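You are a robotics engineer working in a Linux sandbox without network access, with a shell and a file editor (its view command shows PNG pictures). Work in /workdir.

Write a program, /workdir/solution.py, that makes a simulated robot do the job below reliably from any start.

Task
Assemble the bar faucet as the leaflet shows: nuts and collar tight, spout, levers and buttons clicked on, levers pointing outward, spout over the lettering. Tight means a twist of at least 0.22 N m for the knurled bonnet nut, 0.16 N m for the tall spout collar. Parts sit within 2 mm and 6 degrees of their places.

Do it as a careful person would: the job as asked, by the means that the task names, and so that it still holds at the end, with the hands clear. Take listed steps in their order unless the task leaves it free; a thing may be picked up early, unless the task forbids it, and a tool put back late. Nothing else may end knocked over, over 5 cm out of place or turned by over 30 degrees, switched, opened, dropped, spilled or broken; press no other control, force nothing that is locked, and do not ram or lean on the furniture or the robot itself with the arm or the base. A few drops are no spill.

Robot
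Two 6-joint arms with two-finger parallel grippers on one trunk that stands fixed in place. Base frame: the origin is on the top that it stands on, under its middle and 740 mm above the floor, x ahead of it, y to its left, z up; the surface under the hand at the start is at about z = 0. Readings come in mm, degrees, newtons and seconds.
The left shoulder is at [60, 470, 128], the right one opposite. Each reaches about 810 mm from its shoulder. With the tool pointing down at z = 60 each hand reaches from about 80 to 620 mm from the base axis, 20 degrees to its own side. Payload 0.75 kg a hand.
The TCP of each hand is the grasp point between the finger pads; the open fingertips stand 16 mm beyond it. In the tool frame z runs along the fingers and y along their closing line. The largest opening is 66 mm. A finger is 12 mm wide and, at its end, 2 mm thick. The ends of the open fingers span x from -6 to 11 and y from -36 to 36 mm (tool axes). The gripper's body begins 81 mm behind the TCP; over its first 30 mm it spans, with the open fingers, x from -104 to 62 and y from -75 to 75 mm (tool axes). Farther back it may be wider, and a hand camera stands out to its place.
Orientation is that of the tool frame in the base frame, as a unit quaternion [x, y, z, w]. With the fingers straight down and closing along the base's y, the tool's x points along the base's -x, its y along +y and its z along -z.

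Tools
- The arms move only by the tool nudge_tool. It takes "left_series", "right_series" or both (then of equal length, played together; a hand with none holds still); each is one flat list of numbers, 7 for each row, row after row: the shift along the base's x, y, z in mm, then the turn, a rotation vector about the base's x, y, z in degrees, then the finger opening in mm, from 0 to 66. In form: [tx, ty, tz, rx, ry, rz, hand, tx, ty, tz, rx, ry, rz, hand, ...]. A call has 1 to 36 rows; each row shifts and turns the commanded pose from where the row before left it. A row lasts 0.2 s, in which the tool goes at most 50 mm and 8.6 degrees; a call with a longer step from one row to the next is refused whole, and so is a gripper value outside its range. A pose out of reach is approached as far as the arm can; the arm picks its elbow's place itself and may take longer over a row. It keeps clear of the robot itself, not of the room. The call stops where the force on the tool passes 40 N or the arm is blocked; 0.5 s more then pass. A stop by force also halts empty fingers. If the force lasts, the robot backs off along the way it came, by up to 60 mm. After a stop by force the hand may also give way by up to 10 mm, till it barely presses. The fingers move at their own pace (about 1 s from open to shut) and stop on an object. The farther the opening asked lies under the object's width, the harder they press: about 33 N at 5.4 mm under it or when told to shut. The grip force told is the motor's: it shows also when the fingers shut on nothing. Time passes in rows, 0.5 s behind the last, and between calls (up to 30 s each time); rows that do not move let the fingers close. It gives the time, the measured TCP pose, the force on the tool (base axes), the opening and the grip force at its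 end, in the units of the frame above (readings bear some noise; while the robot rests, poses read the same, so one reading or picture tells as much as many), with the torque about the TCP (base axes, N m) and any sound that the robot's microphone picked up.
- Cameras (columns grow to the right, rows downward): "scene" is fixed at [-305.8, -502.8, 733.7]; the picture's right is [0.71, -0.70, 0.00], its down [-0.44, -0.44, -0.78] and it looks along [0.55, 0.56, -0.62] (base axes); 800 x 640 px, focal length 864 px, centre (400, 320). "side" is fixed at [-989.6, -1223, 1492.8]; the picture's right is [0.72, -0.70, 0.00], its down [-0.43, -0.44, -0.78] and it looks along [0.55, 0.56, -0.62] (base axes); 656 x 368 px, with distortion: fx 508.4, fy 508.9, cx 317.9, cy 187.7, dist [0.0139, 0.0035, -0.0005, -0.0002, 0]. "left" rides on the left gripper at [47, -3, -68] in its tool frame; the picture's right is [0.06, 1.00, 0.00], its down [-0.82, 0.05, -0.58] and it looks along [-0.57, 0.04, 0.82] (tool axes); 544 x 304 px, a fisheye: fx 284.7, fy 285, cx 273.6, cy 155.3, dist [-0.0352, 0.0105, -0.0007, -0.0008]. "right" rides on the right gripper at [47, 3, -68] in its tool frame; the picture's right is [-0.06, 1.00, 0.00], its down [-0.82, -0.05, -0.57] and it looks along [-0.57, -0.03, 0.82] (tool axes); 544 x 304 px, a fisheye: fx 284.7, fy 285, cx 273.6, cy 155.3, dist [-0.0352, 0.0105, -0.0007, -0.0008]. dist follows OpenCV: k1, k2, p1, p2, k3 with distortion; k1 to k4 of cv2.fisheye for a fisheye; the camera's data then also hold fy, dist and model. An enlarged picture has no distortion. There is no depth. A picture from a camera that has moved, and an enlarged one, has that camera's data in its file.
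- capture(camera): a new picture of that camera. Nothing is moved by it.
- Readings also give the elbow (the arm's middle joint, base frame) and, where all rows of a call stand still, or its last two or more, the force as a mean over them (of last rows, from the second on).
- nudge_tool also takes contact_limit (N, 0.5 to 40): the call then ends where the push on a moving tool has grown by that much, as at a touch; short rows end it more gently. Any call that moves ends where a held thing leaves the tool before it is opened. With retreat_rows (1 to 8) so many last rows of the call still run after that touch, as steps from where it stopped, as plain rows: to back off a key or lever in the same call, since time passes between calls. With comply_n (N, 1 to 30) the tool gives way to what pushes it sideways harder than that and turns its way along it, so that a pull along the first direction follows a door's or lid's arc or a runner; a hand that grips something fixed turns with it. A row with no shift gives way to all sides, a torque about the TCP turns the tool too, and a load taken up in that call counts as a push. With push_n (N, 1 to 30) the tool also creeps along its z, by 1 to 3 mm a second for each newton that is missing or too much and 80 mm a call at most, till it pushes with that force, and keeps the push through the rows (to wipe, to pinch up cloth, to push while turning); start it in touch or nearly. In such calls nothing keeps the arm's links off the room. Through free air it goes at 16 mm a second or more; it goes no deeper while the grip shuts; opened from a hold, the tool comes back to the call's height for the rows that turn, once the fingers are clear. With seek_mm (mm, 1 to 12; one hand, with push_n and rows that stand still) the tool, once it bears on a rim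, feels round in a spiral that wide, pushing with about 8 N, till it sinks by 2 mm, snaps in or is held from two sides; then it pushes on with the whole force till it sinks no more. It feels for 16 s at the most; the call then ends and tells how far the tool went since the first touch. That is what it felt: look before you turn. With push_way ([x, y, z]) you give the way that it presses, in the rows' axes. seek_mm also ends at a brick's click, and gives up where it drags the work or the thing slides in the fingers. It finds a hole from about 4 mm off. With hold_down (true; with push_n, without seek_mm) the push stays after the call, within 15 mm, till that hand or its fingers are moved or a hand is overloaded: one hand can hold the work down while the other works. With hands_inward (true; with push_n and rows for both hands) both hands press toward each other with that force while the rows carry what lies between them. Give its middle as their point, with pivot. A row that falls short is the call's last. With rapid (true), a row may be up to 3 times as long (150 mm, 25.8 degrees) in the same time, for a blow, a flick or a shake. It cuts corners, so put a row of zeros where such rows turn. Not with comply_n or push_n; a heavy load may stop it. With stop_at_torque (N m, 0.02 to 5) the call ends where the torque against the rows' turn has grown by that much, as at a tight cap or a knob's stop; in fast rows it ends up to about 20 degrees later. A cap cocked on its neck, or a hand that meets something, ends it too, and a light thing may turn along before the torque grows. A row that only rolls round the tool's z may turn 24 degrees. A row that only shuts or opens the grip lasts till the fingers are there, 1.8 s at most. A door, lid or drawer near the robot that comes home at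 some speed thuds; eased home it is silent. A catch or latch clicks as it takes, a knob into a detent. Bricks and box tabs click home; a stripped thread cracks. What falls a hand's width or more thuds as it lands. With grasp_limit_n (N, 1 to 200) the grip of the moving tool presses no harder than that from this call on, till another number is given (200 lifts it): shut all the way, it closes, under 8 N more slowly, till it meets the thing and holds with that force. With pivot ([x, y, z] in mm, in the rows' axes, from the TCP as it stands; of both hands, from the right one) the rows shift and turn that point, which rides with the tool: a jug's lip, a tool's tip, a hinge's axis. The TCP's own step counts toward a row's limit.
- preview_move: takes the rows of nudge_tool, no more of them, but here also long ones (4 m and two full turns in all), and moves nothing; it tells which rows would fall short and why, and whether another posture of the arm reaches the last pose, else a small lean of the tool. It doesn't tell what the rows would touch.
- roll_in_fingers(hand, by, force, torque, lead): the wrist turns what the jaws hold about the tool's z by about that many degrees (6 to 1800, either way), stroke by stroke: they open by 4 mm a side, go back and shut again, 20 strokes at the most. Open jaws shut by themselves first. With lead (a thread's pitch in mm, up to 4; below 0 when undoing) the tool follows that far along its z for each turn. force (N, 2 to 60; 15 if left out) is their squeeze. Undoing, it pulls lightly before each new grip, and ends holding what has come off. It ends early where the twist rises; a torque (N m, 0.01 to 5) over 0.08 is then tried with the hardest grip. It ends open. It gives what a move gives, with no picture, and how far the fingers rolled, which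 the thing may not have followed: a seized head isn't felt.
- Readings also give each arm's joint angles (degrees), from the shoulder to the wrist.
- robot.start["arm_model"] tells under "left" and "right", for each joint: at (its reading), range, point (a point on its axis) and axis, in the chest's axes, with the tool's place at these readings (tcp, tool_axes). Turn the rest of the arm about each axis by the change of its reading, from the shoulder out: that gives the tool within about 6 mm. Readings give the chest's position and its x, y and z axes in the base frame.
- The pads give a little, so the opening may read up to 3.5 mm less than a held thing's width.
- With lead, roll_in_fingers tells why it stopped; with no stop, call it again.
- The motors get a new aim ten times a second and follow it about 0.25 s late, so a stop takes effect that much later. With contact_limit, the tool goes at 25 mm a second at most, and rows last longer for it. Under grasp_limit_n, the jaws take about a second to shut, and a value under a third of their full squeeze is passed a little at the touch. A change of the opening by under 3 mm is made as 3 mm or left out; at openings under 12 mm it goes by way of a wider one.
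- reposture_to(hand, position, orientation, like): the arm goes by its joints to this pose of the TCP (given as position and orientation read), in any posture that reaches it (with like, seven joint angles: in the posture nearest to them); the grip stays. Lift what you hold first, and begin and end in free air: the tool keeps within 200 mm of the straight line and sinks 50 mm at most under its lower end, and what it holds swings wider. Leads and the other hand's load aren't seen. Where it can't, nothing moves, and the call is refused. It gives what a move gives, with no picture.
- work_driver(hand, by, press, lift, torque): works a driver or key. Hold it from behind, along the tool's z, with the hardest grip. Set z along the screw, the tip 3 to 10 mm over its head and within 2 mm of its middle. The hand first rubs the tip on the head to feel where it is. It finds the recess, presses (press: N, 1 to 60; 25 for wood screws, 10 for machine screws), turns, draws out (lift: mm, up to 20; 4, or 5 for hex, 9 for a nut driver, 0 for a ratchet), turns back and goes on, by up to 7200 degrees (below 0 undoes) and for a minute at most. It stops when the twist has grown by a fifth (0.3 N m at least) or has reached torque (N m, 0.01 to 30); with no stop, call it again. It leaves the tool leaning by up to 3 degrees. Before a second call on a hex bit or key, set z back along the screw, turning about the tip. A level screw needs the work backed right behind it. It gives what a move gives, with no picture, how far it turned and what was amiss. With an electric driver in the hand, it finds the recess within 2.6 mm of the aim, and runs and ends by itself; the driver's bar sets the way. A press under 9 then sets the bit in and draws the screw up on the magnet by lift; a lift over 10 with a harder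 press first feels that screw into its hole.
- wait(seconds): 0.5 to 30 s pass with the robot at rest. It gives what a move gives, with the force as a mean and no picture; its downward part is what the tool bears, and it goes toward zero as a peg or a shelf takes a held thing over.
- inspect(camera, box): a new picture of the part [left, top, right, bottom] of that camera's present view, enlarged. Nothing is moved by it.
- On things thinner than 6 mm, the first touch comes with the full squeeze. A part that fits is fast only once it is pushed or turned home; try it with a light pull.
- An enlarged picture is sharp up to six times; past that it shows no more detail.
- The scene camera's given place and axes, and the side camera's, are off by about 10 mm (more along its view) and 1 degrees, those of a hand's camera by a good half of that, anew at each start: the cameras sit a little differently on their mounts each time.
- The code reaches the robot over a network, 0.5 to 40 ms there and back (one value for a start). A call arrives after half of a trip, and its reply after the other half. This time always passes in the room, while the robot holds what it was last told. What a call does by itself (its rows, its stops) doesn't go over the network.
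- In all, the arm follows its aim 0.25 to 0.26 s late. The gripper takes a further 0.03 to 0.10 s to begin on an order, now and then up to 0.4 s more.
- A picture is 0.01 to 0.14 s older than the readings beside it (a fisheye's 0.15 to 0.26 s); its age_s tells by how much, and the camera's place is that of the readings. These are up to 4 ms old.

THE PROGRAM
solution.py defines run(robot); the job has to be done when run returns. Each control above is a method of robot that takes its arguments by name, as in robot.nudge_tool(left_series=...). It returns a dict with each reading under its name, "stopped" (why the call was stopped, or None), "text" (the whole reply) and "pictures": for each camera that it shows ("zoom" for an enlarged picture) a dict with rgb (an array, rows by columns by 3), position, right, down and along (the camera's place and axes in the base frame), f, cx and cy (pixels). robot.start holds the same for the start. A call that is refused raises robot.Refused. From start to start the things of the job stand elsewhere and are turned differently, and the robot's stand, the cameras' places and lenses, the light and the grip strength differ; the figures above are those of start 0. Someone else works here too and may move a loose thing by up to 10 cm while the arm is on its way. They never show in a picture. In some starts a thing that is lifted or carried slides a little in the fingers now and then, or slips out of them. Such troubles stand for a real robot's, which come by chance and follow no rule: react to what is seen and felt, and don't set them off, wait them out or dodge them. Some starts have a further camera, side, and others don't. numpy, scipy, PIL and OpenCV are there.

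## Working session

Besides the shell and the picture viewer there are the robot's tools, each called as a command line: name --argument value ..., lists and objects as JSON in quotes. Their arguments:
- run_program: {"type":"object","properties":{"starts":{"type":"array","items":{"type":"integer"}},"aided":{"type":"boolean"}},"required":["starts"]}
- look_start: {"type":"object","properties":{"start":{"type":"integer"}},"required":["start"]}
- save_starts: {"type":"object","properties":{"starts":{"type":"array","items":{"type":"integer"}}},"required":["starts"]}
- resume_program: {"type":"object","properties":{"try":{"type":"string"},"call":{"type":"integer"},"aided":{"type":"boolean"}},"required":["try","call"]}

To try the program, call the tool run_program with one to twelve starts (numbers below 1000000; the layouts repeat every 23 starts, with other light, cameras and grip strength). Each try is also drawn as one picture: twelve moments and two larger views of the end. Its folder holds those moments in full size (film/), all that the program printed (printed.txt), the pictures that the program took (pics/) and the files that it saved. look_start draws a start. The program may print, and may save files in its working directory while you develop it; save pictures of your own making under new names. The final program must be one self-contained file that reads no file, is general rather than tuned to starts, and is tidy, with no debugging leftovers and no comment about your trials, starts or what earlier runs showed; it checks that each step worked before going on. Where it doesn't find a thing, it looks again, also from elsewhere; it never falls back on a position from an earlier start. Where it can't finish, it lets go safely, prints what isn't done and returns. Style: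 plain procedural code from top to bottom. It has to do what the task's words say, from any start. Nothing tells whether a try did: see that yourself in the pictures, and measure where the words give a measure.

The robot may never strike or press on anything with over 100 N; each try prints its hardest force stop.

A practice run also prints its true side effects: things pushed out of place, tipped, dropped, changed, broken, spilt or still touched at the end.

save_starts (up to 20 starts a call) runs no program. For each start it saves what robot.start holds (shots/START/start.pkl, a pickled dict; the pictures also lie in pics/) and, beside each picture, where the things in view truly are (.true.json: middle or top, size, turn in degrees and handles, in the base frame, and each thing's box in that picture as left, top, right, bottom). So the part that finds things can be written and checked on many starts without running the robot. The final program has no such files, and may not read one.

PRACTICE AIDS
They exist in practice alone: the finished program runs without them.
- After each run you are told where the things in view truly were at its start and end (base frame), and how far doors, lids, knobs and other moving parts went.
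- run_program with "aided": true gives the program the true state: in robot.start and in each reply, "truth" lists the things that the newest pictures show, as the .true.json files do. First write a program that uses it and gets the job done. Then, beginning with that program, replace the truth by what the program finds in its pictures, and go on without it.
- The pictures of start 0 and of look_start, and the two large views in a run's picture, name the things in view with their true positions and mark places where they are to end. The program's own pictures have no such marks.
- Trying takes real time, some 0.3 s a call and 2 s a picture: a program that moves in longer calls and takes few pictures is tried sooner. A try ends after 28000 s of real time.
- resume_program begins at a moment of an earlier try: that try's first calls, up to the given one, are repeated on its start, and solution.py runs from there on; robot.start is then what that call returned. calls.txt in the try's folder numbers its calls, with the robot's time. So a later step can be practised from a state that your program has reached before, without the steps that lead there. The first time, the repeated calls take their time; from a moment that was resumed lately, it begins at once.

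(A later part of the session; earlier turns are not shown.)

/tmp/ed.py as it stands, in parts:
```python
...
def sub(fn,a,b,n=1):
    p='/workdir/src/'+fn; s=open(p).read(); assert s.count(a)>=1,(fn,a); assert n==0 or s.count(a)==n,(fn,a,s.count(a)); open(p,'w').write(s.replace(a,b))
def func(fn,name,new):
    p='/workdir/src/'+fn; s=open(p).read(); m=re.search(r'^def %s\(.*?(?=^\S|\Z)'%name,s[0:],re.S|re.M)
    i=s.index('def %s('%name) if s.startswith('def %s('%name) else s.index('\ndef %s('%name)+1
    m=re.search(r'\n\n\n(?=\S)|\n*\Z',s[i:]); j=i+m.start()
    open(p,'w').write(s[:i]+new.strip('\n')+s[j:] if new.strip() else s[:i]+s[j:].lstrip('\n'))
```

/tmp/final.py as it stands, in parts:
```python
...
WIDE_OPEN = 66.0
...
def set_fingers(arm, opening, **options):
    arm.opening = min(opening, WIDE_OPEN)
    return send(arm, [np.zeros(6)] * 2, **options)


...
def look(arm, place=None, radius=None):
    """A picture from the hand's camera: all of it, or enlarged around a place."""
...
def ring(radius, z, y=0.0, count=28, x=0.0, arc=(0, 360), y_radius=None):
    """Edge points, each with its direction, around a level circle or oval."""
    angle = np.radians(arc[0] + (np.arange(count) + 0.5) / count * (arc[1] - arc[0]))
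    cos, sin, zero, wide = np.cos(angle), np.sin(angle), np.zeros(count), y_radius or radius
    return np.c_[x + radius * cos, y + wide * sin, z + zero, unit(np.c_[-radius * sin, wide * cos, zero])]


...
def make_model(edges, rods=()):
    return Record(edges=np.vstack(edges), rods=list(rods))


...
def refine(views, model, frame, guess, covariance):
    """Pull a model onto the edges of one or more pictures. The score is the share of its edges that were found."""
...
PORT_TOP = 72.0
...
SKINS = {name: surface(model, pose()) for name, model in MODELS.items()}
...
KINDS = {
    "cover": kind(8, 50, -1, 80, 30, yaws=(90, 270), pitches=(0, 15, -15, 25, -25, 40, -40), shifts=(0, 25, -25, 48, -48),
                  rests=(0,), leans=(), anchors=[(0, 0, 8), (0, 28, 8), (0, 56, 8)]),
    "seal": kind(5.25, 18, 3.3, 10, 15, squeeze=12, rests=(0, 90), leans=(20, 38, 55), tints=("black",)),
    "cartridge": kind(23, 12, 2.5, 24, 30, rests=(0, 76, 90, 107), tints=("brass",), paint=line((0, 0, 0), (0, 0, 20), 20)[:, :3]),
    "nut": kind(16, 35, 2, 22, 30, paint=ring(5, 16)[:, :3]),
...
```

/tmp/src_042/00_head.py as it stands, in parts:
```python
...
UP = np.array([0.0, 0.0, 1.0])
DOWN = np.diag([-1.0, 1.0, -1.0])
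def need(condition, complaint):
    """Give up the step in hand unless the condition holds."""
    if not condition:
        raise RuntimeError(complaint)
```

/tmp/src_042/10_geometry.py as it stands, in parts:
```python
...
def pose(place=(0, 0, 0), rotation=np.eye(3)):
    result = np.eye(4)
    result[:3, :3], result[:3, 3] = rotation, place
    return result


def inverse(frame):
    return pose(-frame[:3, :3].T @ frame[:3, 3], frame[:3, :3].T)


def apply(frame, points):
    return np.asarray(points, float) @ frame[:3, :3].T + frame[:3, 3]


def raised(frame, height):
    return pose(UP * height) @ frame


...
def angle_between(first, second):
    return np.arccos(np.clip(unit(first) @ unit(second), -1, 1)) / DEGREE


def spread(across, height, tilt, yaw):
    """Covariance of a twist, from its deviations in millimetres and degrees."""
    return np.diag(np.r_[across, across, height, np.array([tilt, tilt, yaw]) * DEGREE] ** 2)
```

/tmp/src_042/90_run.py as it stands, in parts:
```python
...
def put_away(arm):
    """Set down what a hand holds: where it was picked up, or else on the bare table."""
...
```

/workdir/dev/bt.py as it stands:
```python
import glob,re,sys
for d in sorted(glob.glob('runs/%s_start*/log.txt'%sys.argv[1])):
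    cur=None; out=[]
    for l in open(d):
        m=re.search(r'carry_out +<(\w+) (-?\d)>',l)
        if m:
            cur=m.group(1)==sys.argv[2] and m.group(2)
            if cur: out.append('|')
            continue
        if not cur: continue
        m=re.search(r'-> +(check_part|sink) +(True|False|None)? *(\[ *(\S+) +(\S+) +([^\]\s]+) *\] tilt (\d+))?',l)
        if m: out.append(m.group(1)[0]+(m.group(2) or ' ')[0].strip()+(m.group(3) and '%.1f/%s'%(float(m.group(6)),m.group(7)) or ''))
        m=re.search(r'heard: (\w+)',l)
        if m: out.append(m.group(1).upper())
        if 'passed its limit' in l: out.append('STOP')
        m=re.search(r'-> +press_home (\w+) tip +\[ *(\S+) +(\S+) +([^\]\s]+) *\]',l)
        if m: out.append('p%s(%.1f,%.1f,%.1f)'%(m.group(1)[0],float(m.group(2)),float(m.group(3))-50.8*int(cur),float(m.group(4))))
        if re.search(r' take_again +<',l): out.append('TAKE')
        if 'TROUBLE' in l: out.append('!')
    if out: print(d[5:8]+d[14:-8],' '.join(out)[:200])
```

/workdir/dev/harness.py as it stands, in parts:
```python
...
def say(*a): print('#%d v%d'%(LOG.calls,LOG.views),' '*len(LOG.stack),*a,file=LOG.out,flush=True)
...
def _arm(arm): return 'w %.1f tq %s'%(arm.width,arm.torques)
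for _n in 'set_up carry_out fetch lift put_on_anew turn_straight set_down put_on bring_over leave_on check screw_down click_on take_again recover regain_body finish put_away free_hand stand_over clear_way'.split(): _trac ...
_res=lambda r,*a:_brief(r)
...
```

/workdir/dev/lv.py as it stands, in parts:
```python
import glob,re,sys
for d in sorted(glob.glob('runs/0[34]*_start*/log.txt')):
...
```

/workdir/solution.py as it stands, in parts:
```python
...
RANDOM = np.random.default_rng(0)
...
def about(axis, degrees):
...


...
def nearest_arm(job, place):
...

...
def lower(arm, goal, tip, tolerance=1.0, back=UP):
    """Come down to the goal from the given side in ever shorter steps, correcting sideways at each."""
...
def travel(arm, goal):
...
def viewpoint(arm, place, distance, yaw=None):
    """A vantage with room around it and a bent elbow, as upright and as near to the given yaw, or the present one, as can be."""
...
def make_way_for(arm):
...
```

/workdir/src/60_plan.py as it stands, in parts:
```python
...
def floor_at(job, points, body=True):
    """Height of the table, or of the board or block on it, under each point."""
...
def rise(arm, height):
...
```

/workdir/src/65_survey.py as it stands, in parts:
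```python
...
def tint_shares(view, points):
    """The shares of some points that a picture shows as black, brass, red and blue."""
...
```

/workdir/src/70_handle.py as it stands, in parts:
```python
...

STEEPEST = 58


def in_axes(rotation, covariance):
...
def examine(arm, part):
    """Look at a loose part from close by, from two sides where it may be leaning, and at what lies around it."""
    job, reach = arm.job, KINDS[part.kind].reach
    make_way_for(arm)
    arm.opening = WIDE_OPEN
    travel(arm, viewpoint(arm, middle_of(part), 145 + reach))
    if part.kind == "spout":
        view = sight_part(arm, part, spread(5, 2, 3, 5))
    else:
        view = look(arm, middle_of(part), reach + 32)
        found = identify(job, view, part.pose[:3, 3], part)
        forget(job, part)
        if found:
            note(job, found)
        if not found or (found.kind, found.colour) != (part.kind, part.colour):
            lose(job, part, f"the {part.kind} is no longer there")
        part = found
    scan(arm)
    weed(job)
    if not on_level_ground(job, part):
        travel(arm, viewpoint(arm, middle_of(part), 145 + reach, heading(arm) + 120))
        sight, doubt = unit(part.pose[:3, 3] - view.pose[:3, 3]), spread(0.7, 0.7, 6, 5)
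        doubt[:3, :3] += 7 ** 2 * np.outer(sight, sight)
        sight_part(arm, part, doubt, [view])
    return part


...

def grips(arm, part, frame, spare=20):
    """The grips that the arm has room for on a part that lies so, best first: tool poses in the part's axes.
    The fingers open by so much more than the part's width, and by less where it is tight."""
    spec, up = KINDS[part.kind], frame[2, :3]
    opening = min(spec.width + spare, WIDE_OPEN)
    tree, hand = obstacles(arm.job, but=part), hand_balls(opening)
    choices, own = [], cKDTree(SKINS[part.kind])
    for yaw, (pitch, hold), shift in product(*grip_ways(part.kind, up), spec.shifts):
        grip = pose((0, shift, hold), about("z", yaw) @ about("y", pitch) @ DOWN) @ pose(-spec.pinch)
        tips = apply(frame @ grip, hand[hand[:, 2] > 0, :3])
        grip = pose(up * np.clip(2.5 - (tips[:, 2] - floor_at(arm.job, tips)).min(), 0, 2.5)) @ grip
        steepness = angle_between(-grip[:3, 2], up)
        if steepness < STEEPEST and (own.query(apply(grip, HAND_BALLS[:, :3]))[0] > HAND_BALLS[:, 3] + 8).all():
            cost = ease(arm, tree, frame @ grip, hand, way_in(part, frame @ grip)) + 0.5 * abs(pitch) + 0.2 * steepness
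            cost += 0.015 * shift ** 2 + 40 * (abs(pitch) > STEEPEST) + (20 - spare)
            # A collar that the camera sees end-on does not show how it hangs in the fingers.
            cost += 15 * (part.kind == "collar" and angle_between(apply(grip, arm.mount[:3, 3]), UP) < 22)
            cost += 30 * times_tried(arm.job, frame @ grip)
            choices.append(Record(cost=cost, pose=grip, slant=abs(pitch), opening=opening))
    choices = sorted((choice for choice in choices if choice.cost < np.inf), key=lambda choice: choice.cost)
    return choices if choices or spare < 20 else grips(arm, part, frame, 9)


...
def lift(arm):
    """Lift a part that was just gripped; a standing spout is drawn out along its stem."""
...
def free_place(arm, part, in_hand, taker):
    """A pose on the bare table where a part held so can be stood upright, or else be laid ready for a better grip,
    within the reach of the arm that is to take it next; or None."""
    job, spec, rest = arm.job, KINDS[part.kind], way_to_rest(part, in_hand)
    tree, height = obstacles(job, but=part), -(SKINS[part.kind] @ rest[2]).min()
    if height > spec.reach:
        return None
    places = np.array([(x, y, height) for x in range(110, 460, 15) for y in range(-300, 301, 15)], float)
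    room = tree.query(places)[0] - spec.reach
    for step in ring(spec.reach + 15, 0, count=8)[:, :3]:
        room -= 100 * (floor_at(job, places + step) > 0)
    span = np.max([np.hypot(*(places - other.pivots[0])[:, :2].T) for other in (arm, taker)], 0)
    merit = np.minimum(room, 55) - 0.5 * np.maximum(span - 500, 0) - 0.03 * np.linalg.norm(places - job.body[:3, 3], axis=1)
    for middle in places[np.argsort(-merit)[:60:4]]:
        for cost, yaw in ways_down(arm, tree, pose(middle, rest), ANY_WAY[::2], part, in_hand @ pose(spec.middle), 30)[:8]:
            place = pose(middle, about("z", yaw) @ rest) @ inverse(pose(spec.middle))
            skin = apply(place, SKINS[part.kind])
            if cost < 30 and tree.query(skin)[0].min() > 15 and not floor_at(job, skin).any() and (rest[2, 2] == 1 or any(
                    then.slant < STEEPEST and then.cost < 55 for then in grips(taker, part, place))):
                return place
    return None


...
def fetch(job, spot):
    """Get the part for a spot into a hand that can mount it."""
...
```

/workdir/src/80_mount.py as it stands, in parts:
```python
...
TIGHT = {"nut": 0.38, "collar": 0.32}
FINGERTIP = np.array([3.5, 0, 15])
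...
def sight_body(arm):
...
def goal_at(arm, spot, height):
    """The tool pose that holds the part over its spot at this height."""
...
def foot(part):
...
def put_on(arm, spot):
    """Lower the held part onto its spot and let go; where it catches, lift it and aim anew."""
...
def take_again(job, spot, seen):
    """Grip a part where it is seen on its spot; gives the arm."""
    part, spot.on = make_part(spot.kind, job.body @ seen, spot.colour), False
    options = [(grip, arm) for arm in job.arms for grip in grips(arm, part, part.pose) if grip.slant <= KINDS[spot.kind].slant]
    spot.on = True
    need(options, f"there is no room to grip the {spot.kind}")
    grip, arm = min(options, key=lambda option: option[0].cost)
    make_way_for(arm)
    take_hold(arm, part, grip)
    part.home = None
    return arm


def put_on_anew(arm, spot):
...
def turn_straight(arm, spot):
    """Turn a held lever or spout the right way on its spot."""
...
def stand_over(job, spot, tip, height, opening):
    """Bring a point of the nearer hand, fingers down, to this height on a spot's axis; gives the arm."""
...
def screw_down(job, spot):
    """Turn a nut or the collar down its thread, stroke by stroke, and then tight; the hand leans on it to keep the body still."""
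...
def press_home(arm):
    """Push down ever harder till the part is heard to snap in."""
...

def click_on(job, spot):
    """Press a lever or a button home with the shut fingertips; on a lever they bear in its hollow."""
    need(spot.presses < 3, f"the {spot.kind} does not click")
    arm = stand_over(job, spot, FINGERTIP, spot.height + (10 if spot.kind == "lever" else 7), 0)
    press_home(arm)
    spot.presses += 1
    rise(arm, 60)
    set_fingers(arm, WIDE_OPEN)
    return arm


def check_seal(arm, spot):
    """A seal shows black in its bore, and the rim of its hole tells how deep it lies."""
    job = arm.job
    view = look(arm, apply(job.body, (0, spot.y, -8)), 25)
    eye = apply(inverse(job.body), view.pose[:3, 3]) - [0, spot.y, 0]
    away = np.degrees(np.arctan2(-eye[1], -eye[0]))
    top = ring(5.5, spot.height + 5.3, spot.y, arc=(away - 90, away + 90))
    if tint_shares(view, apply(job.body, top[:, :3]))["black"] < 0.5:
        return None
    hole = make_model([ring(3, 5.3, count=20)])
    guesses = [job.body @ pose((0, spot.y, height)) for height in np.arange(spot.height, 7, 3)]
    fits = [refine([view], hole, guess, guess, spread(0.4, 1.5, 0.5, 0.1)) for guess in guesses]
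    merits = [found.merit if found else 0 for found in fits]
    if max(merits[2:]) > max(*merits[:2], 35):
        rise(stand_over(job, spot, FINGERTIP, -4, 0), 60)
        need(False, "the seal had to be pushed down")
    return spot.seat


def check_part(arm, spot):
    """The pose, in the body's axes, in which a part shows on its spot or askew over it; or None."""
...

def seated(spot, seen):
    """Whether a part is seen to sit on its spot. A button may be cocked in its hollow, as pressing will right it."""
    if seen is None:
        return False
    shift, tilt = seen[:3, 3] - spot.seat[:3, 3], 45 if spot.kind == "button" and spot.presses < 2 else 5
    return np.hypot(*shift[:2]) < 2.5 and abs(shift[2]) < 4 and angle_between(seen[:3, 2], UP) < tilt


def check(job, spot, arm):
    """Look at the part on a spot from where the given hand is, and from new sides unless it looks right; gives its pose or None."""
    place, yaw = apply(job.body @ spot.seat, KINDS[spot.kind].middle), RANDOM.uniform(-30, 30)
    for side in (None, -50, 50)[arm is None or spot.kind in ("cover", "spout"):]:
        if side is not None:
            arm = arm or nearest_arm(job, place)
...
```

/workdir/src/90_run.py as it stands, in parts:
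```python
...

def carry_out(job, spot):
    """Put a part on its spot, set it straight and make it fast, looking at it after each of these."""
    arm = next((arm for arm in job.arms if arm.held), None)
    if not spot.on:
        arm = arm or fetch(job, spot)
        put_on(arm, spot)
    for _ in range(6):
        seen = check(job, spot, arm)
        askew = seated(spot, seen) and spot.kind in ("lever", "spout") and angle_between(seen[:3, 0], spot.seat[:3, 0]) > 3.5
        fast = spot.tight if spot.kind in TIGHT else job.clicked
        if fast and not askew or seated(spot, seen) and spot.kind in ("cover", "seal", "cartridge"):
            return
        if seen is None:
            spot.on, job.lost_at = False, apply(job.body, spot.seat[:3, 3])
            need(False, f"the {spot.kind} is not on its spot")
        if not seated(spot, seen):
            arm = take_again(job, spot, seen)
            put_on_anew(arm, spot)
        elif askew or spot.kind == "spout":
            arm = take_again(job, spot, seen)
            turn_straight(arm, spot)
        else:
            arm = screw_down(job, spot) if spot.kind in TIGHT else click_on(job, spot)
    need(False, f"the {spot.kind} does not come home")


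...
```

```bash
cd /workdir && cp -r src /tmp/src_045 && cat src/10_geometry.py | sed -n 1,59p | grep -n -E "^[A-Z_]+ =|^def " ; cat src/00_head.py; python - <<'E'
import sys; sys.path.insert(0,'/workdir/dev')
from ed import *
sub('70_handle.py','-(SKINS[part.kind] @ rest[2]).min()','((spec.middle - SKINS[part.kind]) @ rest[2]).max()')
sub('70_handle.py','''        part = found
''','''        # A button looks the same from both ends.
        if part.kind == "button" and found.pose[:3, 2] @ part.pose[:3, 2] < -0.5:
            found.pose = found.pose @ UPSIDE_DOWN
        part = found
''')
sub('70_handle.py','''STEEPEST = 58
''','''STEEPEST = 58
UPSIDE_DOWN = pose(rotation=DOWN)
''')
sub('70_handle.py','''def grips(arm, part, frame, spare=20):
    """The grips that the arm has room for on a part that lies so, best first: tool poses in the part's axes.
    The fingers open by so much more than the part's width, and by less where it is tight."""''','''def grips(arm, part, frame, rim=0, spare=20):
    """The grips that the arm has room for on a part that lies so, best first: tool poses in the part's axes.
    The fingers stay over the rim's height; they open by so much more than the part's width, and by less where it is tight."""''')
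sub('70_handle.py','(tips[:, 2] - floor_at(arm.job, tips)).min()','(tips[:, 2] - np.maximum(floor_at(arm.job, tips), rim)).min()')
sub('70_handle.py','grips(arm, part, frame, 9)','grips(arm, part, frame, rim, 9)')
sub('80_mount.py','''    options = [(grip, arm) for arm in job.arms for grip in grips(arm, part, part.pose) if grip.slant <= KINDS[spot.kind].slant]
''','''    options = [(grip, arm) for arm in job.arms for grip in grips(arm, part, part.pose, PORT_TOP + spot.rim)
               if grip.slant <= KINDS[spot.kind].slant]
''')
func('80_mount.py','click_on','''
def click_on(job, spot):
    """Press a lever or a button home with the shut fingertips; on a lever they bear in its hollow."""
    need(spot.presses < 3, f"the {spot.kind} does not click")
    arm = stand_over(job, spot, FINGERTIP, spot.height + (12 if spot.kind == "lever" else 7), 0)
    press_home(arm)
    spot.presses += 1
    rise(arm, 60)
    set_fingers(arm, WIDE_OPEN)
    return arm


def push_in(job, spot):
    """Push a seal that may be caught in the mouth of its bore down with the fingertips, set a little apart."""
    arm = stand_over(job, spot, FINGERTIP, -2, 8)
    spot.presses += 1
    rise(arm, 60)
    set_fingers(arm, WIDE_OPEN)
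    return arm
''')
func('80_mount.py','check_seal','''
def check_seal(arm, spot):
    """A seal shows black in its bore, and the rim of its hole shows that it lies at the bottom; else it may be at the mouth."""
    job, seat = arm.job, arm.job.body @ spot.seat
    view = look(arm, apply(job.body, (0, spot.y, -8)), 25)
    eye = apply(inverse(seat), view.pose[:3, 3])
    away = np.degrees(np.arctan2(-eye[1], -eye[0]))
    if tint_shares(view, apply(seat, ring(5.5, 5.3, arc=(away - 90, away + 90))[:, :3]))["black"] < 0.5:
        return None
    guesses = [raised(seat, height) for height in (0, 3)]
    holes = [refine([view], make_model([ring(3, 5.3, count=20)]), guess, guess, spread(0.4, 1.5, 0.5, 0.1)) for guess in guesses]
    return spot.seat if spot.presses > 1 or any(hole and hole.merit > 28 for hole in holes) else pose((0, spot.y, 0))
''')
func('80_mount.py','seated','''
def seated(spot, seen):
    """Whether a part is seen to sit on its spot."""
    if seen is None:
        return False
    shift, tilt = seen[:3, 3] - spot.seat[:3, 3], 12 if spot.kind == "button" else 5
    return np.hypot(*shift[:2]) < 2.5 and abs(shift[2]) < 4 and angle_between(seen[:3, 2], UP) < tilt


def askew(spot, seen, by):
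    """Whether a lever or the spout is seen on its spot, but turned from its way by more than so many degrees."""
    return spot.kind in ("lever", "spout") and seated(spot, seen) and angle_between(seen[:3, 0], spot.seat[:3, 0]) > by
''')
func('90_run.py','carry_out','''
def turn_over(job, spot, seen):
    """Take off a button that will not click, and leave it to be picked up by its other end."""
    arm = take_again(job, spot, seen)
    part, spot.on = arm.held, False
    lift(arm)
    put_away(arm)
    part.pose = part.pose @ UPSIDE_DOWN
    need(False, "the button does not click that way up")


def carry_out(job, spot):
    """Put a part on its spot, set it straight and make it fast, looking at it after each of these."""
    arm = next((arm for arm in job.arms if arm.held), None)
    if not spot.on:
        arm = arm or fetch(job, spot)
        put_on(arm, spot)
    for _ in range(6):
        seen = check(job, spot, arm)
        fast = spot.tight if spot.kind in TIGHT else job.clicked
        if fast and spot.kind == "lever":
            return need(not askew(spot, seen, 6), "the lever has clicked on askew")
        if fast and not askew(spot, seen, 3.5) or seated(spot, seen) and spot.kind in ("cover", "seal", "cartridge"):
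            return
        if seen is None:
            spot.on, job.lost_at = False, apply(job.body, spot.seat[:3, 3])
            need(False, f"the {spot.kind} is not on its spot")
        if spot.kind == "seal":
            arm = push_in(job, spot)
        elif not seated(spot, seen):
            arm = take_again(job, spot, seen)
            put_on_anew(arm, spot)
        elif askew(spot, seen, 3) or spot.kind == "spout":
            arm = take_again(job, spot, seen)
            turn_straight(arm, spot)
        elif spot.kind == "button" and spot.presses > 1:
            turn_over(job, spot, seen)
        else:
            arm = screw_down(job, spot) if spot.kind in TIGHT else click_on(job, spot)
    need(False, f"the {spot.kind} does not come home")
''')
E
grep -n "^DOWN\|^UP\|def raised" -A1 src/*.py
```

```text
4:def turn(vector):
8:def turn_vector(rotation):
12:def about(axis, degrees):
16:def nearest_rotation(matrix):
21:def unit(vector):
25:def pose(place=(0, 0, 0), rotation=np.eye(3)):
31:def inverse(frame):
35:def apply(frame, points):
39:def raised(frame, height):
43:def twisted(frame, twist):
48:def twist_between(first, second):
52:def angle_between(first, second):
56:def spread(across, height, tilt, yaw):
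"""Assemble the bar faucet with two arms and their hand cameras.

Lengths are in millimetres. A pose is a 4 x 4 matrix in the base frame unless its name says otherwise.
"""
import re
from itertools import product
from types import SimpleNamespace as Record

import cv2
import numpy as np
from scipy.spatial import cKDTree
from scipy.spatial.transform import Rotation

cv2.setNumThreads(1)
RANDOM = np.random.default_rng(0)
DEGREE = np.pi / 180
UP = np.array([0.0, 0.0, 1.0])
DOWN = np.diag([-1.0, 1.0, -1.0])


def need(condition, complaint):
    """Give up the step in hand unless the condition holds."""
    if not condition:
        raise RuntimeError(complaint)

src/00_head.py:17:UP = np.array([0.0, 0.0, 1.0])
src/00_head.py:18:DOWN = np.diag([-1.0, 1.0, -1.0])
src/00_head.py-19-
--
src/10_geometry.py:39:def raised(frame, height):
src/10_geometry.py-40-    return pose(UP * height) @ frame
--
src/70_handle.py:5:UPSIDE_DOWN = pose(rotation=DOWN)
src/70_handle.py-6-
```

```bash
cd /workdir && python - <<'E'
import sys; sys.path.insert(0,'/workdir/dev')
from ed import *
func('80_mount.py','check','''
def check(job, spot, arm):
    """Look at the part on a spot from where the given hand is, and from new sides unless it looks right; gives its pose or None."""
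    place, yaw, seen = apply(job.body @ spot.seat, KINDS[spot.kind].middle), RANDOM.uniform(-30, 30), None
    for side in (None, -50, 50)[arm is None or spot.kind in ("cover", "spout"):]:
        if side is not None:
            arm = arm or nearest_arm(job, place)
            make_way_for(arm)
            arm.opening = WIDE_OPEN
            travel(arm, viewpoint(arm, place, 140 + KINDS[spot.kind].reach, yaw + side))
        sight_body(arm)
        shown = check_seal(arm, spot) if spot.kind == "seal" else check_part(arm, spot)
        seen = seen if shown is None else shown
        if seated(spot, seen):
            break
    return seen
''')
E
sed -i "s/stand_over clear_way/stand_over push_in turn_over/" dev/harness.py
cat > dev/xcock.py <<'E'

# ======== practice only: let go of seals and buttons off their middles; mount one button upside down
MAX_TROUBLES=20
_k=int(os.getcwd().rsplit('start',1)[1]); _r=np.random.default_rng(_k)
WRONG={('button',1),('button',-1),('seal',1),('seal',0),('seal',-1)}
FLIP={('button',1 if _k%4 else -1)} if _k%2==0 else set()
WRONG-=FLIP
_sink=sink
def sink(arm,spot,*a):
    key=(spot.kind,round(spot.y/50))
    if key not in WRONG: return _sink(arm,spot,*a)
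    WRONG.discard(key); job=arm.job; off=about('z',_r.uniform(0,360))[:,0]*_r.uniform(1.9,2.9); say('INJECT aim',key,off)
    job.body=pose(off)@job.body; lower(arm,goal_at(arm,spot,spot.entry+2),foot(arm.held),0.8)
    r=_sink(arm,spot,*a); job.body=pose(-off)@job.body
    return True
_find=find
def find(job,spot):
    parts=_find(job,spot); key=(spot.kind,round(spot.y/50))
    if key in FLIP:
        FLIP.discard(key); say('INJECT flip')
        for p in parts: p.pose=p.pose@UPSIDE_DOWN
    return parts
E
./mk dev/xcock.py; python dev/lint.py solution.py | head -5
```

```text
Traceback (most recent call last):
  File "/workdir/dev/lint.py", line 5, in <module>
    if isinstance(n,ast.FunctionDef): assert n.name not in top,n.name; top.add(n.name)
                                             ^^^^^^^^^^^^^^^^^
AssertionError: make_view
```

run_program --starts '[320,321,322,323,324,325,326,327]'

```text
start 320: the program ran to its end; ended at 3511 s after 2221 calls; force stops 0; side effects: none; picture: runs/046_start320/film.png
truly, at the start (base frame, mm): brass tap body middle [335.0, -1.0, 36.0], turned -92.0 degrees; chrome deck cover middle [431.0, 254.0, 18.0], turned -95.0 degrees; seat seal middle [145.0, 85.0, 5.0], turned -49.0 degrees; seat seal middle [278.0, 158.0, 15.0], turned 6.0 degrees; seat seal middle [456.0, 77.0, 5.0], turned 125.0 degrees; valve cartridge middle [345.0, 307.0, 33.0], turned -95.0 degrees; valve cartridge middle [183.0, 265.0, 23.0], turned 49.0 degrees; knurled bonnet nut middle [470.0, -119.0, 21.0], turned -71.0 degrees; knurled bonnet nut middle [384.0, -193.0, 26.0], turned 10.0 degrees; tall spout collar middle [257.0, -404.0, 18.0], turned -17.0 degrees; red banded lever middle [310.0, -202.0, 24.0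], turned -90.0 degrees; blue banded lever middle [172.0, -156.0, 14.0], turned -50.0 degrees; index button middle [430.0, -165.0, 16.0], turned -90.0 degrees; index button middle [430.0, -225.0, 16.0], turned -90.0 degrees; gooseneck spout middle [375.0, -310.0, 100.0], turned -90.0 degrees; spout parts board middle [335.0, -240.0, 27.0], turned -90.0 degrees
truly, at the end (base frame, mm): brass tap body middle [331.0, 1.0, 36.0], turned -92.0 degrees; chrome deck cover middle [331.0, 0.0, 44.0], turned -92.0 degrees; seat seal middle [332.0, 1.0, 51.0], turned -27.0 degrees; seat seal middle [330.0, -50.0, 51.0], turned -3.0 degrees; valve cartridge middle [333.0, 51.0, 80.0], turned -120.0 degrees; valve cartridge middle [330.0, -50.0, 80.0], turned 31.0 degrees; knurled bonnet nut middle [330.0, -50.0, 70.0], turned -65.0 degrees; knurled bonnet nut middle [333.0, 51.0, 70.0], turned 70.0 degrees; tall spout collar middle [331.0, 1.0, 76.0], turned 48.0 degrees; red banded lever middle [334.0, 76.0, 101.0], turned -91.0 degrees; blue banded lever middle [329.0, -75.0, 101.0], turned -92.0 degrees; index button middle [333.0, 51.0, 116.0], turned -61.0 degrees; index button middle [330.0, -50.0, 116.0], turned -43.0 degrees; gooseneck spout middle [290.0, 2.0, 146.0], turned -92.0 degrees; spout parts board middle [334.0, -240.0, 27.0], turned -90.0 degrees; valve parts board middle [352.0, 262.0, 5.0], turned -95.0 degrees
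#227 seal1: the seal is not seen between the fingers
#439 seal-1: the seal is no longer there
#473 seal-1: the seal is no longer there
#730 seal-1: the seal is no longer there
#814 seal-1: the seal is no longer there
#1041 nut1: the nut slipped out of the fingers
#1230 nut-1: the nut slipped out of the fingers
#1256 nut-1: there is no room to grip the nut
#1283 nut-1: there is no room to grip the nut
#1310 nut-1: there is no room to grip the nut
#1322 nut-1: there is no room to grip the nut
#1410 nut-1: the nut does not go on
#1510 nut-1: the nut does not go on
#1595 nut-1: the nut does not go on
#2118 butt-1: there is no room to grip the button
The faucet is assembled.
calls 2221 pics 867 real 3811 cpu 777

start 321: the program ran to its end; ended at 1750 s after 1188 calls; force stops 1, the hardest at 40 N; side effects: none; picture: runs/046_start321/film.png
truly, at the start (base frame, mm): brass tap body middle [321.0, 14.0, 36.0], turned -87.0 degrees; chrome deck cover middle [488.0, 290.0, 17.0], turned -5.0 degrees; seat seal middle [200.0, -74.0, 5.0], turned -121.0 degrees; seat seal middle [400.0, 193.0, 15.0], turned -145.0 degrees; seat seal middle [339.0, 199.0, 15.0], turned 132.0 degrees; valve cartridge middle [337.0, 310.0, 33.0], turned -85.0 degrees; valve cartridge middle [181.0, 155.0, 23.0], turned -113.0 degrees; knurled bonnet nut middle [304.0, -383.0, 16.0], turned 39.0 degrees; knurled bonnet nut middle [480.0, -294.0, 16.0], turned 180.0 degrees; tall spout collar middle [448.0, -55.0, 18.0], turned 54.0 degrees; red banded lever middle [310.0, -202.0, 24.0], turned -90.0 degrees; blue banded lever middle [386.0, -390.0, 10.0], turned -26.0 degrees; index button middle [430.0, -165.0, 16.0], turned -90.0 degrees; index button middle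 [430.0, -225.0, 16.0], turned -90.0 degrees; gooseneck spout middle [375.0, -310.0, 100.0], turned -90.0 degrees; valve parts board middle [352.0, 266.0, 5.0], turned -85.0 degrees
truly, at the end (base frame, mm): brass tap body middle [319.0, 16.0, 36.0], turned -87.0 degrees; chrome deck cover middle [319.0, 15.0, 44.0], turned -88.0 degrees; seat seal middle [319.0, 16.0, 51.0], turned -99.0 degrees; seat seal middle [322.0, -35.0, 51.0], turned -28.0 degrees; seat seal middle [317.0, 66.0, 51.0], turned 122.0 degrees; valve cartridge middle [317.0, 66.0, 80.0], turned -112.0 degrees; valve cartridge middle [321.0, -35.0, 80.0], turned -129.0 degrees; knurled bonnet nut middle [317.0, 67.0, 70.0], turned 74.0 degrees; knurled bonnet nut middle [321.0, -35.0, 70.0], turned -136.0 degrees; tall spout collar middle [319.0, 16.0, 76.0], turned -102.0 degrees; red banded lever middle [316.0, 91.0, 101.0], turned -88.0 degrees; blue banded lever middle [322.0, -60.0, 101.0], turned -88.0 degrees; index button middle [317.0, 67.0, 116.0], turned -42.0 degrees; index button middle [321.0, -35.0, 116.0], turned -91.0 degrees; gooseneck spout middle [278.0, 14.0, 146.0], turned -88.0 degrees; spout parts board middle [334.0, -240.0, 27.0], turned -90.0 degrees
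#532 nut1: the nut is no longer there
The faucet is assembled.
calls 1188 pics 403 real 1928 cpu 261

start 322: the program ran to its end; ended at 1541 s after 1025 calls; force stops 0; side effects: none; picture: runs/046_start322/film.png
truly, at the start (base frame, mm): brass tap body middle [248.0, 7.0, 36.0], turned -88.0 degrees; chrome deck cover middle [385.0, 316.0, 18.0], turned 154.0 degrees; seat seal middle [196.0, 167.0, 15.0], turned 162.0 degrees; seat seal middle [324.0, 412.0, 5.0], turned 70.0 degrees; seat seal middle [429.0, 202.0, 5.0], turned 35.0 degrees; valve cartridge middle [263.0, 319.0, 33.0], turned -92.0 degrees; valve cartridge middle [151.0, -26.0, 23.0], turned 173.0 degrees; knurled bonnet nut middle [394.0, 91.0, 16.0], turned -113.0 degrees; knurled bonnet nut middle [290.0, -369.0, 21.0], turned 11.0 degrees; tall spout collar middle [325.0, -207.0, 28.0], turned 54.0 degrees; red banded lever middle [260.0, -202.0, 24.0], turned -90.0 degrees; blue banded lever middle [193.0, -230.0, 24.0], turned -5.0 degrees; index button middle [380.0, -165.0, 16.0], turned -90.0 degrees; index button middle [380.0, -225.0, 16.0], turned -90.0 degrees; gooseneck spout middle [325.0, -310.0, 100.0], turned -90.0 degrees; spout parts board middle [285.0, -240.0, 27.0], turned -90.0 degrees
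truly, at the end (base frame, mm): brass tap body middle [239.0, 14.0, 36.0], turned -84.0 degrees; chrome deck cover middle [238.0, 14.0, 44.0], turned 96.0 degrees; seat seal middle [234.0, 65.0, 51.0], turned 158.0 degrees; valve cartridge middle [233.0, 64.0, 80.0], turned -130.0 degrees; valve cartridge middle [244.0, -37.0, 80.0], turned -137.0 degrees; knurled bonnet nut middle [234.0, 64.0, 70.0], turned -150.0 degrees; knurled bonnet nut middle [244.0, -37.0, 70.0], turned 156.0 degrees; tall spout collar middle [239.0, 14.0, 76.0], turned 74.0 degrees; red banded lever middle [232.0, 89.0, 101.0], turned -86.0 degrees; blue banded lever middle [247.0, -61.0, 101.0], turned -84.0 degrees; index button middle [234.0, 64.0, 116.0], turned 172.0 degrees; index button middle [244.0, -37.0, 116.0], turned -73.0 degrees; gooseneck spout middle [198.0, 9.0, 146.0], turned -84.0 degrees; valve parts board middle [272.0, 274.0, 5.0], turned -92.0 degrees; spout parts board middle [283.0, -240.0, 27.0], turned -90.0 degrees; leaflet middle [568.0, -3.0, 133.0], turned -91.0 degrees
#850 butt1: there is no room to grip the button
The faucet is assembled.
calls 1025 pics 367 real 1818 cpu 259

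start 323: the program ran to its end; ended at 1634 s after 1124 calls; force stops 3, the hardest at 40 N; side effects: none; picture: runs/046_start323/film.png
truly, at the start (base frame, mm): brass tap body middle [330.0, -1.0, 36.0], turned -88.0 degrees; chrome deck cover middle [370.0, 246.0, 18.0], turned 180.0 degrees; seat seal middle [206.0, 30.0, 5.0], turned 147.0 degrees; seat seal middle [163.0, 113.0, 5.0], turned -106.0 degrees; seat seal middle [219.0, 141.0, 10.0], turned 35.0 degrees; valve cartridge middle [320.0, 307.0, 33.0], turned -88.0 degrees; valve cartridge middle [197.0, 231.0, 23.0], turned 9.0 degrees; knurled bonnet nut middle [172.0, -284.0, 16.0], turned 8.0 degrees; knurled bonnet nut middle [479.0, -336.0, 16.0], turned 156.0 degrees; tall spout collar middle [211.0, -47.0, 18.0], turned 13.0 degrees; red banded lever middle [310.0, -202.0, 24.0], turned -90.0 degrees; blue banded lever middle [163.0, -136.0, 14.0], turned -160.0 degrees; index button middle [430.0, -165.0, 16.0], turned -90.0 degrees; index button middle [430.0, -225.0, 16.0], turned -90.0 degrees; gooseneck spout middle [375.0, -310.0, 100.0], turned -90.0 degrees; spout parts board middle [335.0, -240.0, 27.0], turned -90.0 degrees
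truly, at the end (base frame, mm): brass tap body middle [327.0, -2.0, 36.0], turned -89.0 degrees; chrome deck cover middle [327.0, -2.0, 44.0], turned 91.0 degrees; seat seal middle [327.0, -2.0, 51.0], turned 119.0 degrees; seat seal middle [327.0, 48.0, 51.0], turned -89.0 degrees; seat seal middle [328.0, -53.0, 51.0], turned 59.0 degrees; valve cartridge middle [326.0, 49.0, 80.0], turned -117.0 degrees; valve cartridge middle [328.0, -53.0, 80.0], turned 25.0 degrees; knurled bonnet nut middle [326.0, 49.0, 70.0], turned -16.0 degrees; knurled bonnet nut middle [328.0, -53.0, 70.0], turned -171.0 degrees; tall spout collar middle [327.0, -2.0, 76.0], turned 85.0 degrees; red banded lever middle [325.0, 73.0, 101.0], turned -88.0 degrees; blue banded lever middle [329.0, -78.0, 101.0], turned -88.0 degrees; index button middle [326.0, 49.0, 116.0], turned -123.0 degrees; index button middle [328.0, -53.0, 116.0], turned -71.0 degrees; gooseneck spout middle [286.0, -2.0, 146.0], turned -90.0 degrees; valve parts board middle [332.0, 263.0, 5.0], turned -88.0 degrees
#1011 butt-1: the button does not click that way up
#1018 butt-1: there is no room to grip the button
The faucet is assembled.
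calls 1124 pics 368 real 1808 cpu 239

start 324: the program ran to its end; ended at 1485 s after 995 calls; force stops 0; side effects: none; picture: runs/046_start324/film.png
truly, at the start (base frame, mm): brass tap body middle [275.0, -40.0, 36.0], turned -90.0 degrees; chrome deck cover middle [112.0, 312.0, 8.0], turned -114.0 degrees; seat seal middle [173.0, 56.0, 5.0], turned -59.0 degrees; seat seal middle [366.0, 9.0, 5.0], turned -154.0 degrees; seat seal middle [205.0, 381.0, 5.0], turned -103.0 degrees; valve cartridge middle [275.0, 255.0, 33.0], turned -90.0 degrees; valve cartridge middle [365.0, 79.0, 23.0], turned 113.0 degrees; knurled bonnet nut middle [409.0, -87.0, 16.0], turned -84.0 degrees; knurled bonnet nut middle [230.0, -431.0, 16.0], turned -109.0 degrees; tall spout collar middle [66.0, -298.0, 18.0], turned -33.0 degrees; red banded lever middle [260.0, -252.0, 24.0], turned -90.0 degrees; blue banded lever middle [97.0, -197.0, 14.0], turned -142.0 degrees; index button middle [380.0, -215.0, 16.0], turned -90.0 degrees; index button middle [380.0, -275.0, 16.0], turned -90.0 degrees; gooseneck spout middle [325.0, -360.0, 100.0], turned -90.0 degrees; valve parts board middle [285.0, 210.0, 5.0], turned -90.0 degrees
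truly, at the end (base frame, mm): brass tap body middle [272.0, -39.0, 36.0], turned -90.0 degrees; chrome deck cover middle [271.0, -38.0, 44.0], turned 90.0 degrees; seat seal middle [271.0, 12.0, 51.0], turned -111.0 degrees; seat seal middle [272.0, -38.0, 51.0], turned -104.0 degrees; seat seal middle [272.0, -89.0, 51.0], turned 32.0 degrees; valve cartridge middle [271.0, 12.0, 80.0], turned -105.0 degrees; valve cartridge middle [272.0, -89.0, 80.0], turned 52.0 degrees; knurled bonnet nut middle [271.0, 12.0, 70.0], turned -80.0 degrees; knurled bonnet nut middle [272.0, -89.0, 70.0], turned 11.0 degrees; tall spout collar middle [272.0, -39.0, 76.0], turned 70.0 degrees; red banded lever middle [271.0, 37.0, 101.0], turned -89.0 degrees; blue banded lever middle [272.0, -114.0, 101.0], turned -89.0 degrees; index button middle [271.0, 12.0, 116.0], turned -87.0 degrees; index button middle [272.0, -89.0, 116.0], turned -60.0 degrees; gooseneck spout middle [230.0, -39.0, 146.0], turned -90.0 degrees; valve parts board middle [285.0, 210.0, 5.0], turned -90.0 degrees
#883 butt-1: there is no room to grip the button
The faucet is assembled.
calls 995 pics 368 real 1735 cpu 262

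start 325: the program ran to its end; ended at 1734 s after 1156 calls; force stops 9, the hardest at 45 N; side effects: none; picture: runs/046_start325/film.png
truly, at the start (base frame, mm): brass tap body middle [307.0, 2.0, 36.0], turned -90.0 degrees; chrome deck cover middle [476.0, 299.0, 17.0], turned -165.0 degrees; seat seal middle [319.0, 453.0, 5.0], turned -105.0 degrees; seat seal middle [336.0, 125.0, 5.0], turned -64.0 degrees; seat seal middle [174.0, 137.0, 5.0], turned -140.0 degrees; valve cartridge middle [335.0, 301.0, 33.0], turned -88.0 degrees; valve cartridge middle [189.0, 183.0, 23.0], turned 129.0 degrees; knurled bonnet nut middle [253.0, -408.0, 16.0], turned 57.0 degrees; knurled bonnet nut middle [517.0, -249.0, 16.0], turned 47.0 degrees; tall spout collar middle [172.0, -251.0, 18.0], turned -53.0 degrees; red banded lever middle [310.0, -202.0, 24.0], turned -90.0 degrees; blue banded lever middle [166.0, -366.0, 14.0], turned -148.0 degrees; index button middle [430.0, -165.0, 16.0], turned -90.0 degrees; index button middle [430.0, -225.0, 16.0], turned -90.0 degrees; gooseneck spout middle [375.0, -310.0, 100.0], turned -90.0 degrees; spout parts board middle [335.0, -240.0, 27.0], turned -90.0 degrees
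truly, at the end (base frame, mm): brass tap body middle [268.0, 47.0, 36.0], turned -93.0 degrees; chrome deck cover middle [268.0, 48.0, 44.0], turned -92.0 degrees; seat seal middle [269.0, 47.0, 51.0], turned 178.0 degrees; valve cartridge middle [271.0, 97.0, 80.0], turned -120.0 degrees; valve cartridge middle [266.0, -3.0, 80.0], turned 80.0 degrees; knurled bonnet nut middle [266.0, -4.0, 70.0], turned 118.0 degrees; knurled bonnet nut middle [271.0, 98.0, 70.0], turned 77.0 degrees; tall spout collar middle [268.0, 47.0, 76.0], turned -98.0 degrees; red banded lever middle [272.0, 122.0, 101.0], turned -92.0 degrees; blue banded lever middle [266.0, -29.0, 101.0], turned -91.0 degrees; index button middle [271.0, 98.0, 116.0], turned -61.0 degrees; index button middle [266.0, -4.0, 116.0], turned -85.0 degrees; gooseneck spout middle [227.0, 49.0, 146.0], turned -93.0 degrees; spout parts board middle [334.0, -240.0, 27.0], turned -90.0 degrees; valve parts board middle [351.0, 268.0, 5.0], turned -90.0 degrees; leaflet middle [594.0, 27.0, 133.0], turned -90.0 degrees
The faucet is assembled.
calls 1156 pics 380 real 1977 cpu 247

start 326: the program ran to its end; ended at 1884 s after 1245 calls; force stops 5, the hardest at 51 N; side effects: none; picture: runs/046_start326/film.png
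truly, at the start (base frame, mm): brass tap body middle [321.0, 9.0, 36.0], turned -92.0 degrees; chrome deck cover middle [490.0, 291.0, 15.0], turned -21.0 degrees; seat seal middle [176.0, 429.0, 5.0], turned 40.0 degrees; seat seal middle [212.0, 1.0, 5.0], turned 53.0 degrees; seat seal middle [278.0, 378.0, 9.0], turned -145.0 degrees; valve cartridge middle [325.0, 305.0, 33.0], turned -90.0 degrees; valve cartridge middle [398.0, 154.0, 33.0], turned 80.0 degrees; knurled bonnet nut middle [329.0, -371.0, 16.0], turned 30.0 degrees; knurled bonnet nut middle [213.0, -68.0, 16.0], turned -81.0 degrees; tall spout collar middle [232.0, -382.0, 18.0], turned -175.0 degrees; red banded lever middle [310.0, -202.0, 24.0], turned -90.0 degrees; blue banded lever middle [452.0, 47.0, 14.0], turned -118.0 degrees; index button middle [430.0, -165.0, 16.0], turned -90.0 degrees; index button middle [430.0, -225.0, 16.0], turned -90.0 degrees; gooseneck spout middle [375.0, -310.0, 100.0], turned -90.0 degrees; valve parts board middle [335.0, 260.0, 5.0], turned -90.0 degrees
truly, at the end (base frame, mm): brass tap body middle [320.0, 13.0, 36.0], turned -94.0 degrees; chrome deck cover middle [320.0, 13.0, 44.0], turned -94.0 degrees; seat seal middle [320.0, 13.0, 51.0], turned -154.0 degrees; seat seal middle [323.0, 63.0, 51.0], turned 71.0 degrees; valve cartridge middle [317.0, -38.0, 80.0], turned -139.0 degrees; valve cartridge middle [323.0, 64.0, 80.0], turned 46.0 degrees; knurled bonnet nut middle [316.0, -38.0, 70.0], turned -166.0 degrees; knurled bonnet nut middle [323.0, 64.0, 70.0], turned -159.0 degrees; tall spout collar middle [320.0, 13.0, 76.0], turned 72.0 degrees; red banded lever middle [325.0, 88.0, 101.0], turned -93.0 degrees; blue banded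 lever middle [315.0, -62.0, 101.0], turned -94.0 degrees; index button middle [323.0, 64.0, 116.0], turned -62.0 degrees; index button middle [316.0, -38.0, 116.0], turned -60.0 degrees; gooseneck spout middle [279.0, 16.0, 146.0], turned -94.0 degrees; valve parts board middle [335.0, 260.0, 5.0], turned -90.0 degrees; spout parts board middle [335.0, -240.0, 27.0], turned -90.0 degrees
#214 seal1: the seal is no longer there
#958 butt1: there is no room to grip the button
#1213 spou0: the spout slipped out of the fingers
The faucet is assembled.
calls 1245 pics 437 real 2106 cpu 280

start 327: the program ran to its end; ended at 1662 s after 1073 calls; force stops 2, the hardest at 40 N; side effects: none; picture: runs/046_start327/film.png
truly, at the start (base frame, mm): brass tap body middle [289.0, -30.0, 36.0], turned -94.0 degrees; chrome deck cover middle [408.0, 286.0, 18.0], turned 12.0 degrees; seat seal middle [39.0, 163.0, 5.0], turned -63.0 degrees; seat seal middle [363.0, 205.0, 15.0], turned -74.0 degrees; seat seal middle [96.0, 144.0, 5.0], turned -64.0 degrees; valve cartridge middle [281.0, 260.0, 33.0], turned -89.0 degrees; valve cartridge middle [133.0, 319.0, 23.0], turned -15.0 degrees; knurled bonnet nut middle [173.0, -247.0, 26.0], turned -49.0 degrees; knurled bonnet nut middle [141.0, -186.0, 21.0], turned 172.0 degrees; tall spout collar middle [458.0, -302.0, 18.0], turned 89.0 degrees; red banded lever middle [260.0, -252.0, 24.0], turned -90.0 degrees; blue banded lever middle [460.0, -380.0, 14.0], turned -32.0 degrees; index button middle [380.0, -215.0, 16.0], turned -90.0 degrees; index button middle [380.0, -275.0, 16.0], turned -90.0 degrees; gooseneck spout middle [325.0, -360.0, 100.0], turned -90.0 degrees; valve parts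 board middle [292.0, 215.0, 5.0], turned -89.0 degrees
truly, at the end (base frame, mm): brass tap body middle [302.0, -60.0, 36.0], turned -99.0 degrees; chrome deck cover middle [302.0, -60.0, 44.0], turned -100.0 degrees; seat seal middle [294.0, -110.0, 51.0], turned -127.0 degrees; seat seal middle [310.0, -10.0, 51.0], turned -79.0 degrees; seat seal middle [302.0, -60.0, 51.0], turned -61.0 degrees; valve cartridge middle [310.0, -10.0, 80.0], turned -113.0 degrees; valve cartridge middle [294.0, -110.0, 80.0], turned 96.0 degrees; knurled bonnet nut middle [294.0, -110.0, 70.0], turned -83.0 degrees; knurled bonnet nut middle [310.0, -10.0, 70.0], turned 30.0 degrees; tall spout collar middle [302.0, -60.0, 76.0], turned -93.0 degrees; red banded lever middle [305.0, 14.0, 101.0], turned -78.0 degrees; blue banded lever middle [290.0, -135.0, 101.0], turned -100.0 degrees; index button middle [311.0, -10.0, 117.0], turned -163.0 degrees; index button middle [294.0, -110.0, 116.0], turned -61.0 degrees; gooseneck spout middle [261.0, -54.0, 146.0], turned -98.0 degrees; spout parts board middle [285.0, -290.0, 27.0], turned -90.0 degrees
#840 butt1: the tap body is not where it was
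#851 butt1: the button is not on its spot
The faucet is assembled.
calls 1073 pics 381 real 1979 cpu 261
```

```bash
cd /workdir; python dev/bt.py 046 button; python dev/lv.py | grep ^046; for r in runs/046_*; do echo -n "$r "; grep -E "INJECT aim \('seal|push_in|-> +check_seal|passed its limit|carry_out +<(seal|cartridge 1)" $r/log.txt | sed -n '1,/cartridge/p' | sed -E 's/.*INJECT.*/I/; s/.*push_in.*/PUSH/; s/.*check_seal None.*/N/; s/.*check_seal.*-21\..*/ok/; s/.*check_seal.*/m/; s/.*passed its.*/STOP/; s/.*carry_out.*/|/' | tr '\n' ' '; echo; done
```

```text
046320 | sF47.9/0 c45.2/24 c42.0/0 SNAP pT(1.9,-1.1,56.1) c42.6/0 | ! | sT45.2/1 c44.3/0 SNAP pT(-0.8,0.6,51.0) c43.6/0
046321 | sT47.1/1 c42.7/0 SNAP pT(-0.4,0.8,49.6) c43.1/0 | sF48.0/0 c46.4/31 c46.2/31 c46.3/30 TAKE sT45.1/1 c44.5/0 SNAP pT(-0.7,-1.3,50.5) c43.7/0
046322 | ! | sT45.9/1 c43.7/1 SNAP pT(-0.9,1.2,49.8) c42.5/1 | sF48.3/0 c43.7/0 SNAP pT(0.2,-2.4,50.3) c43.7/0
046323 | sT47.3/0 c45.9/32 c45.8/31 c45.1/32 TAKE sT45.9/1 c43.8/0 SNAP pT(-0.0,1.0,49.5) c42.7/0 | sF47.8/0 c44.1/0 pF(1.5,2.2,59.0) c43.9/0 STOP STOP STOP pF(-0.6,-2.1,54.4) c44.9/0 TAKE ! | ! | sT44.6/0 c
046324 | sT45.3/0 c44.9/21 c44.2/0 SNAP pT(-0.3,-1.8,53.5) c43.4/0 | ! | sT45.2/1 c44.4/0 SNAP pT(0.5,0.7,51.0) c43.9/0
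046325 | sF48.0/0 c44.6/0 STOP STOP STOP pF(2.1,-0.2,53.3) c44.2/0 SNAP pT(0.0,-0.3,49.7) c43.1/0 | sT47.3/1 c44.3/0 SNAP pT(-0.8,-1.3,50.2) c43.6/0
046326 | ! | sT45.4/0 c44.4/0 SNAP pT(-0.5,-0.2,51.2) c43.5/0 | sF48.0/0 c45.7/24 c44.6/0 STOP SNAP STOP pT(0.8,-1.1,50.1) c43.9/0
046327 | sT46.4/0 c45.4/29 c45.8/25 c45.5/28 TAKE POP SNAP POP SNAP STOP POP STOP sT-40.3/2 ! | cN cN ! | sT45.2/1 SNAP c44.1/0 | sT47.3/0 c46.3/24 c44.1/0 pF(-4.6,4.7,54.9) c44.7/0 SNAP pT(-0.7,1.4,52.3) c4
046_start320 | +0 +1 S +1 | +0 +0 S +0
046_start321 | +0 +0 S +0 | +0 +1 S -1
046_start322 | +0 -2 S -3 | +0 -1 S -1
046_start323 | +0 +0 S +1 | +0 +0 S +0
046_start324 | +0 +0 S +1 | +0 +0 S +0
046_start325 | +0 +0 S +0 | +0 +2 S +1
046_start326 | +0 +0 S +0 | +0 -1 S -1
046_start327 | +0 +0 S +0 | +0 +0 S -1
runs/046_start320 | | I m m m PUSH m ok | I ok | | | | | I ok | 
runs/046_start321 | I m m m PUSH ok | I m m m PUSH ok | I m m m PUSH m m m PUSH ok | 
runs/046_start322 | I ok | I ok | I ok | 
runs/046_start323 | I ok | I ok | I m m m PUSH ok | 
runs/046_start324 | I ok | I m m m PUSH ok | I ok | 
runs/046_start325 | I m m m PUSH ok | I m m m PUSH m m m PUSH ok | I m ok | 
runs/046_start326 | | I m m m PUSH ok | I m m m PUSH m m m PUSH ok | I m m m PUSH ok | 
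runs/046_start327 | I ok | I ok | I m m ok | 
```

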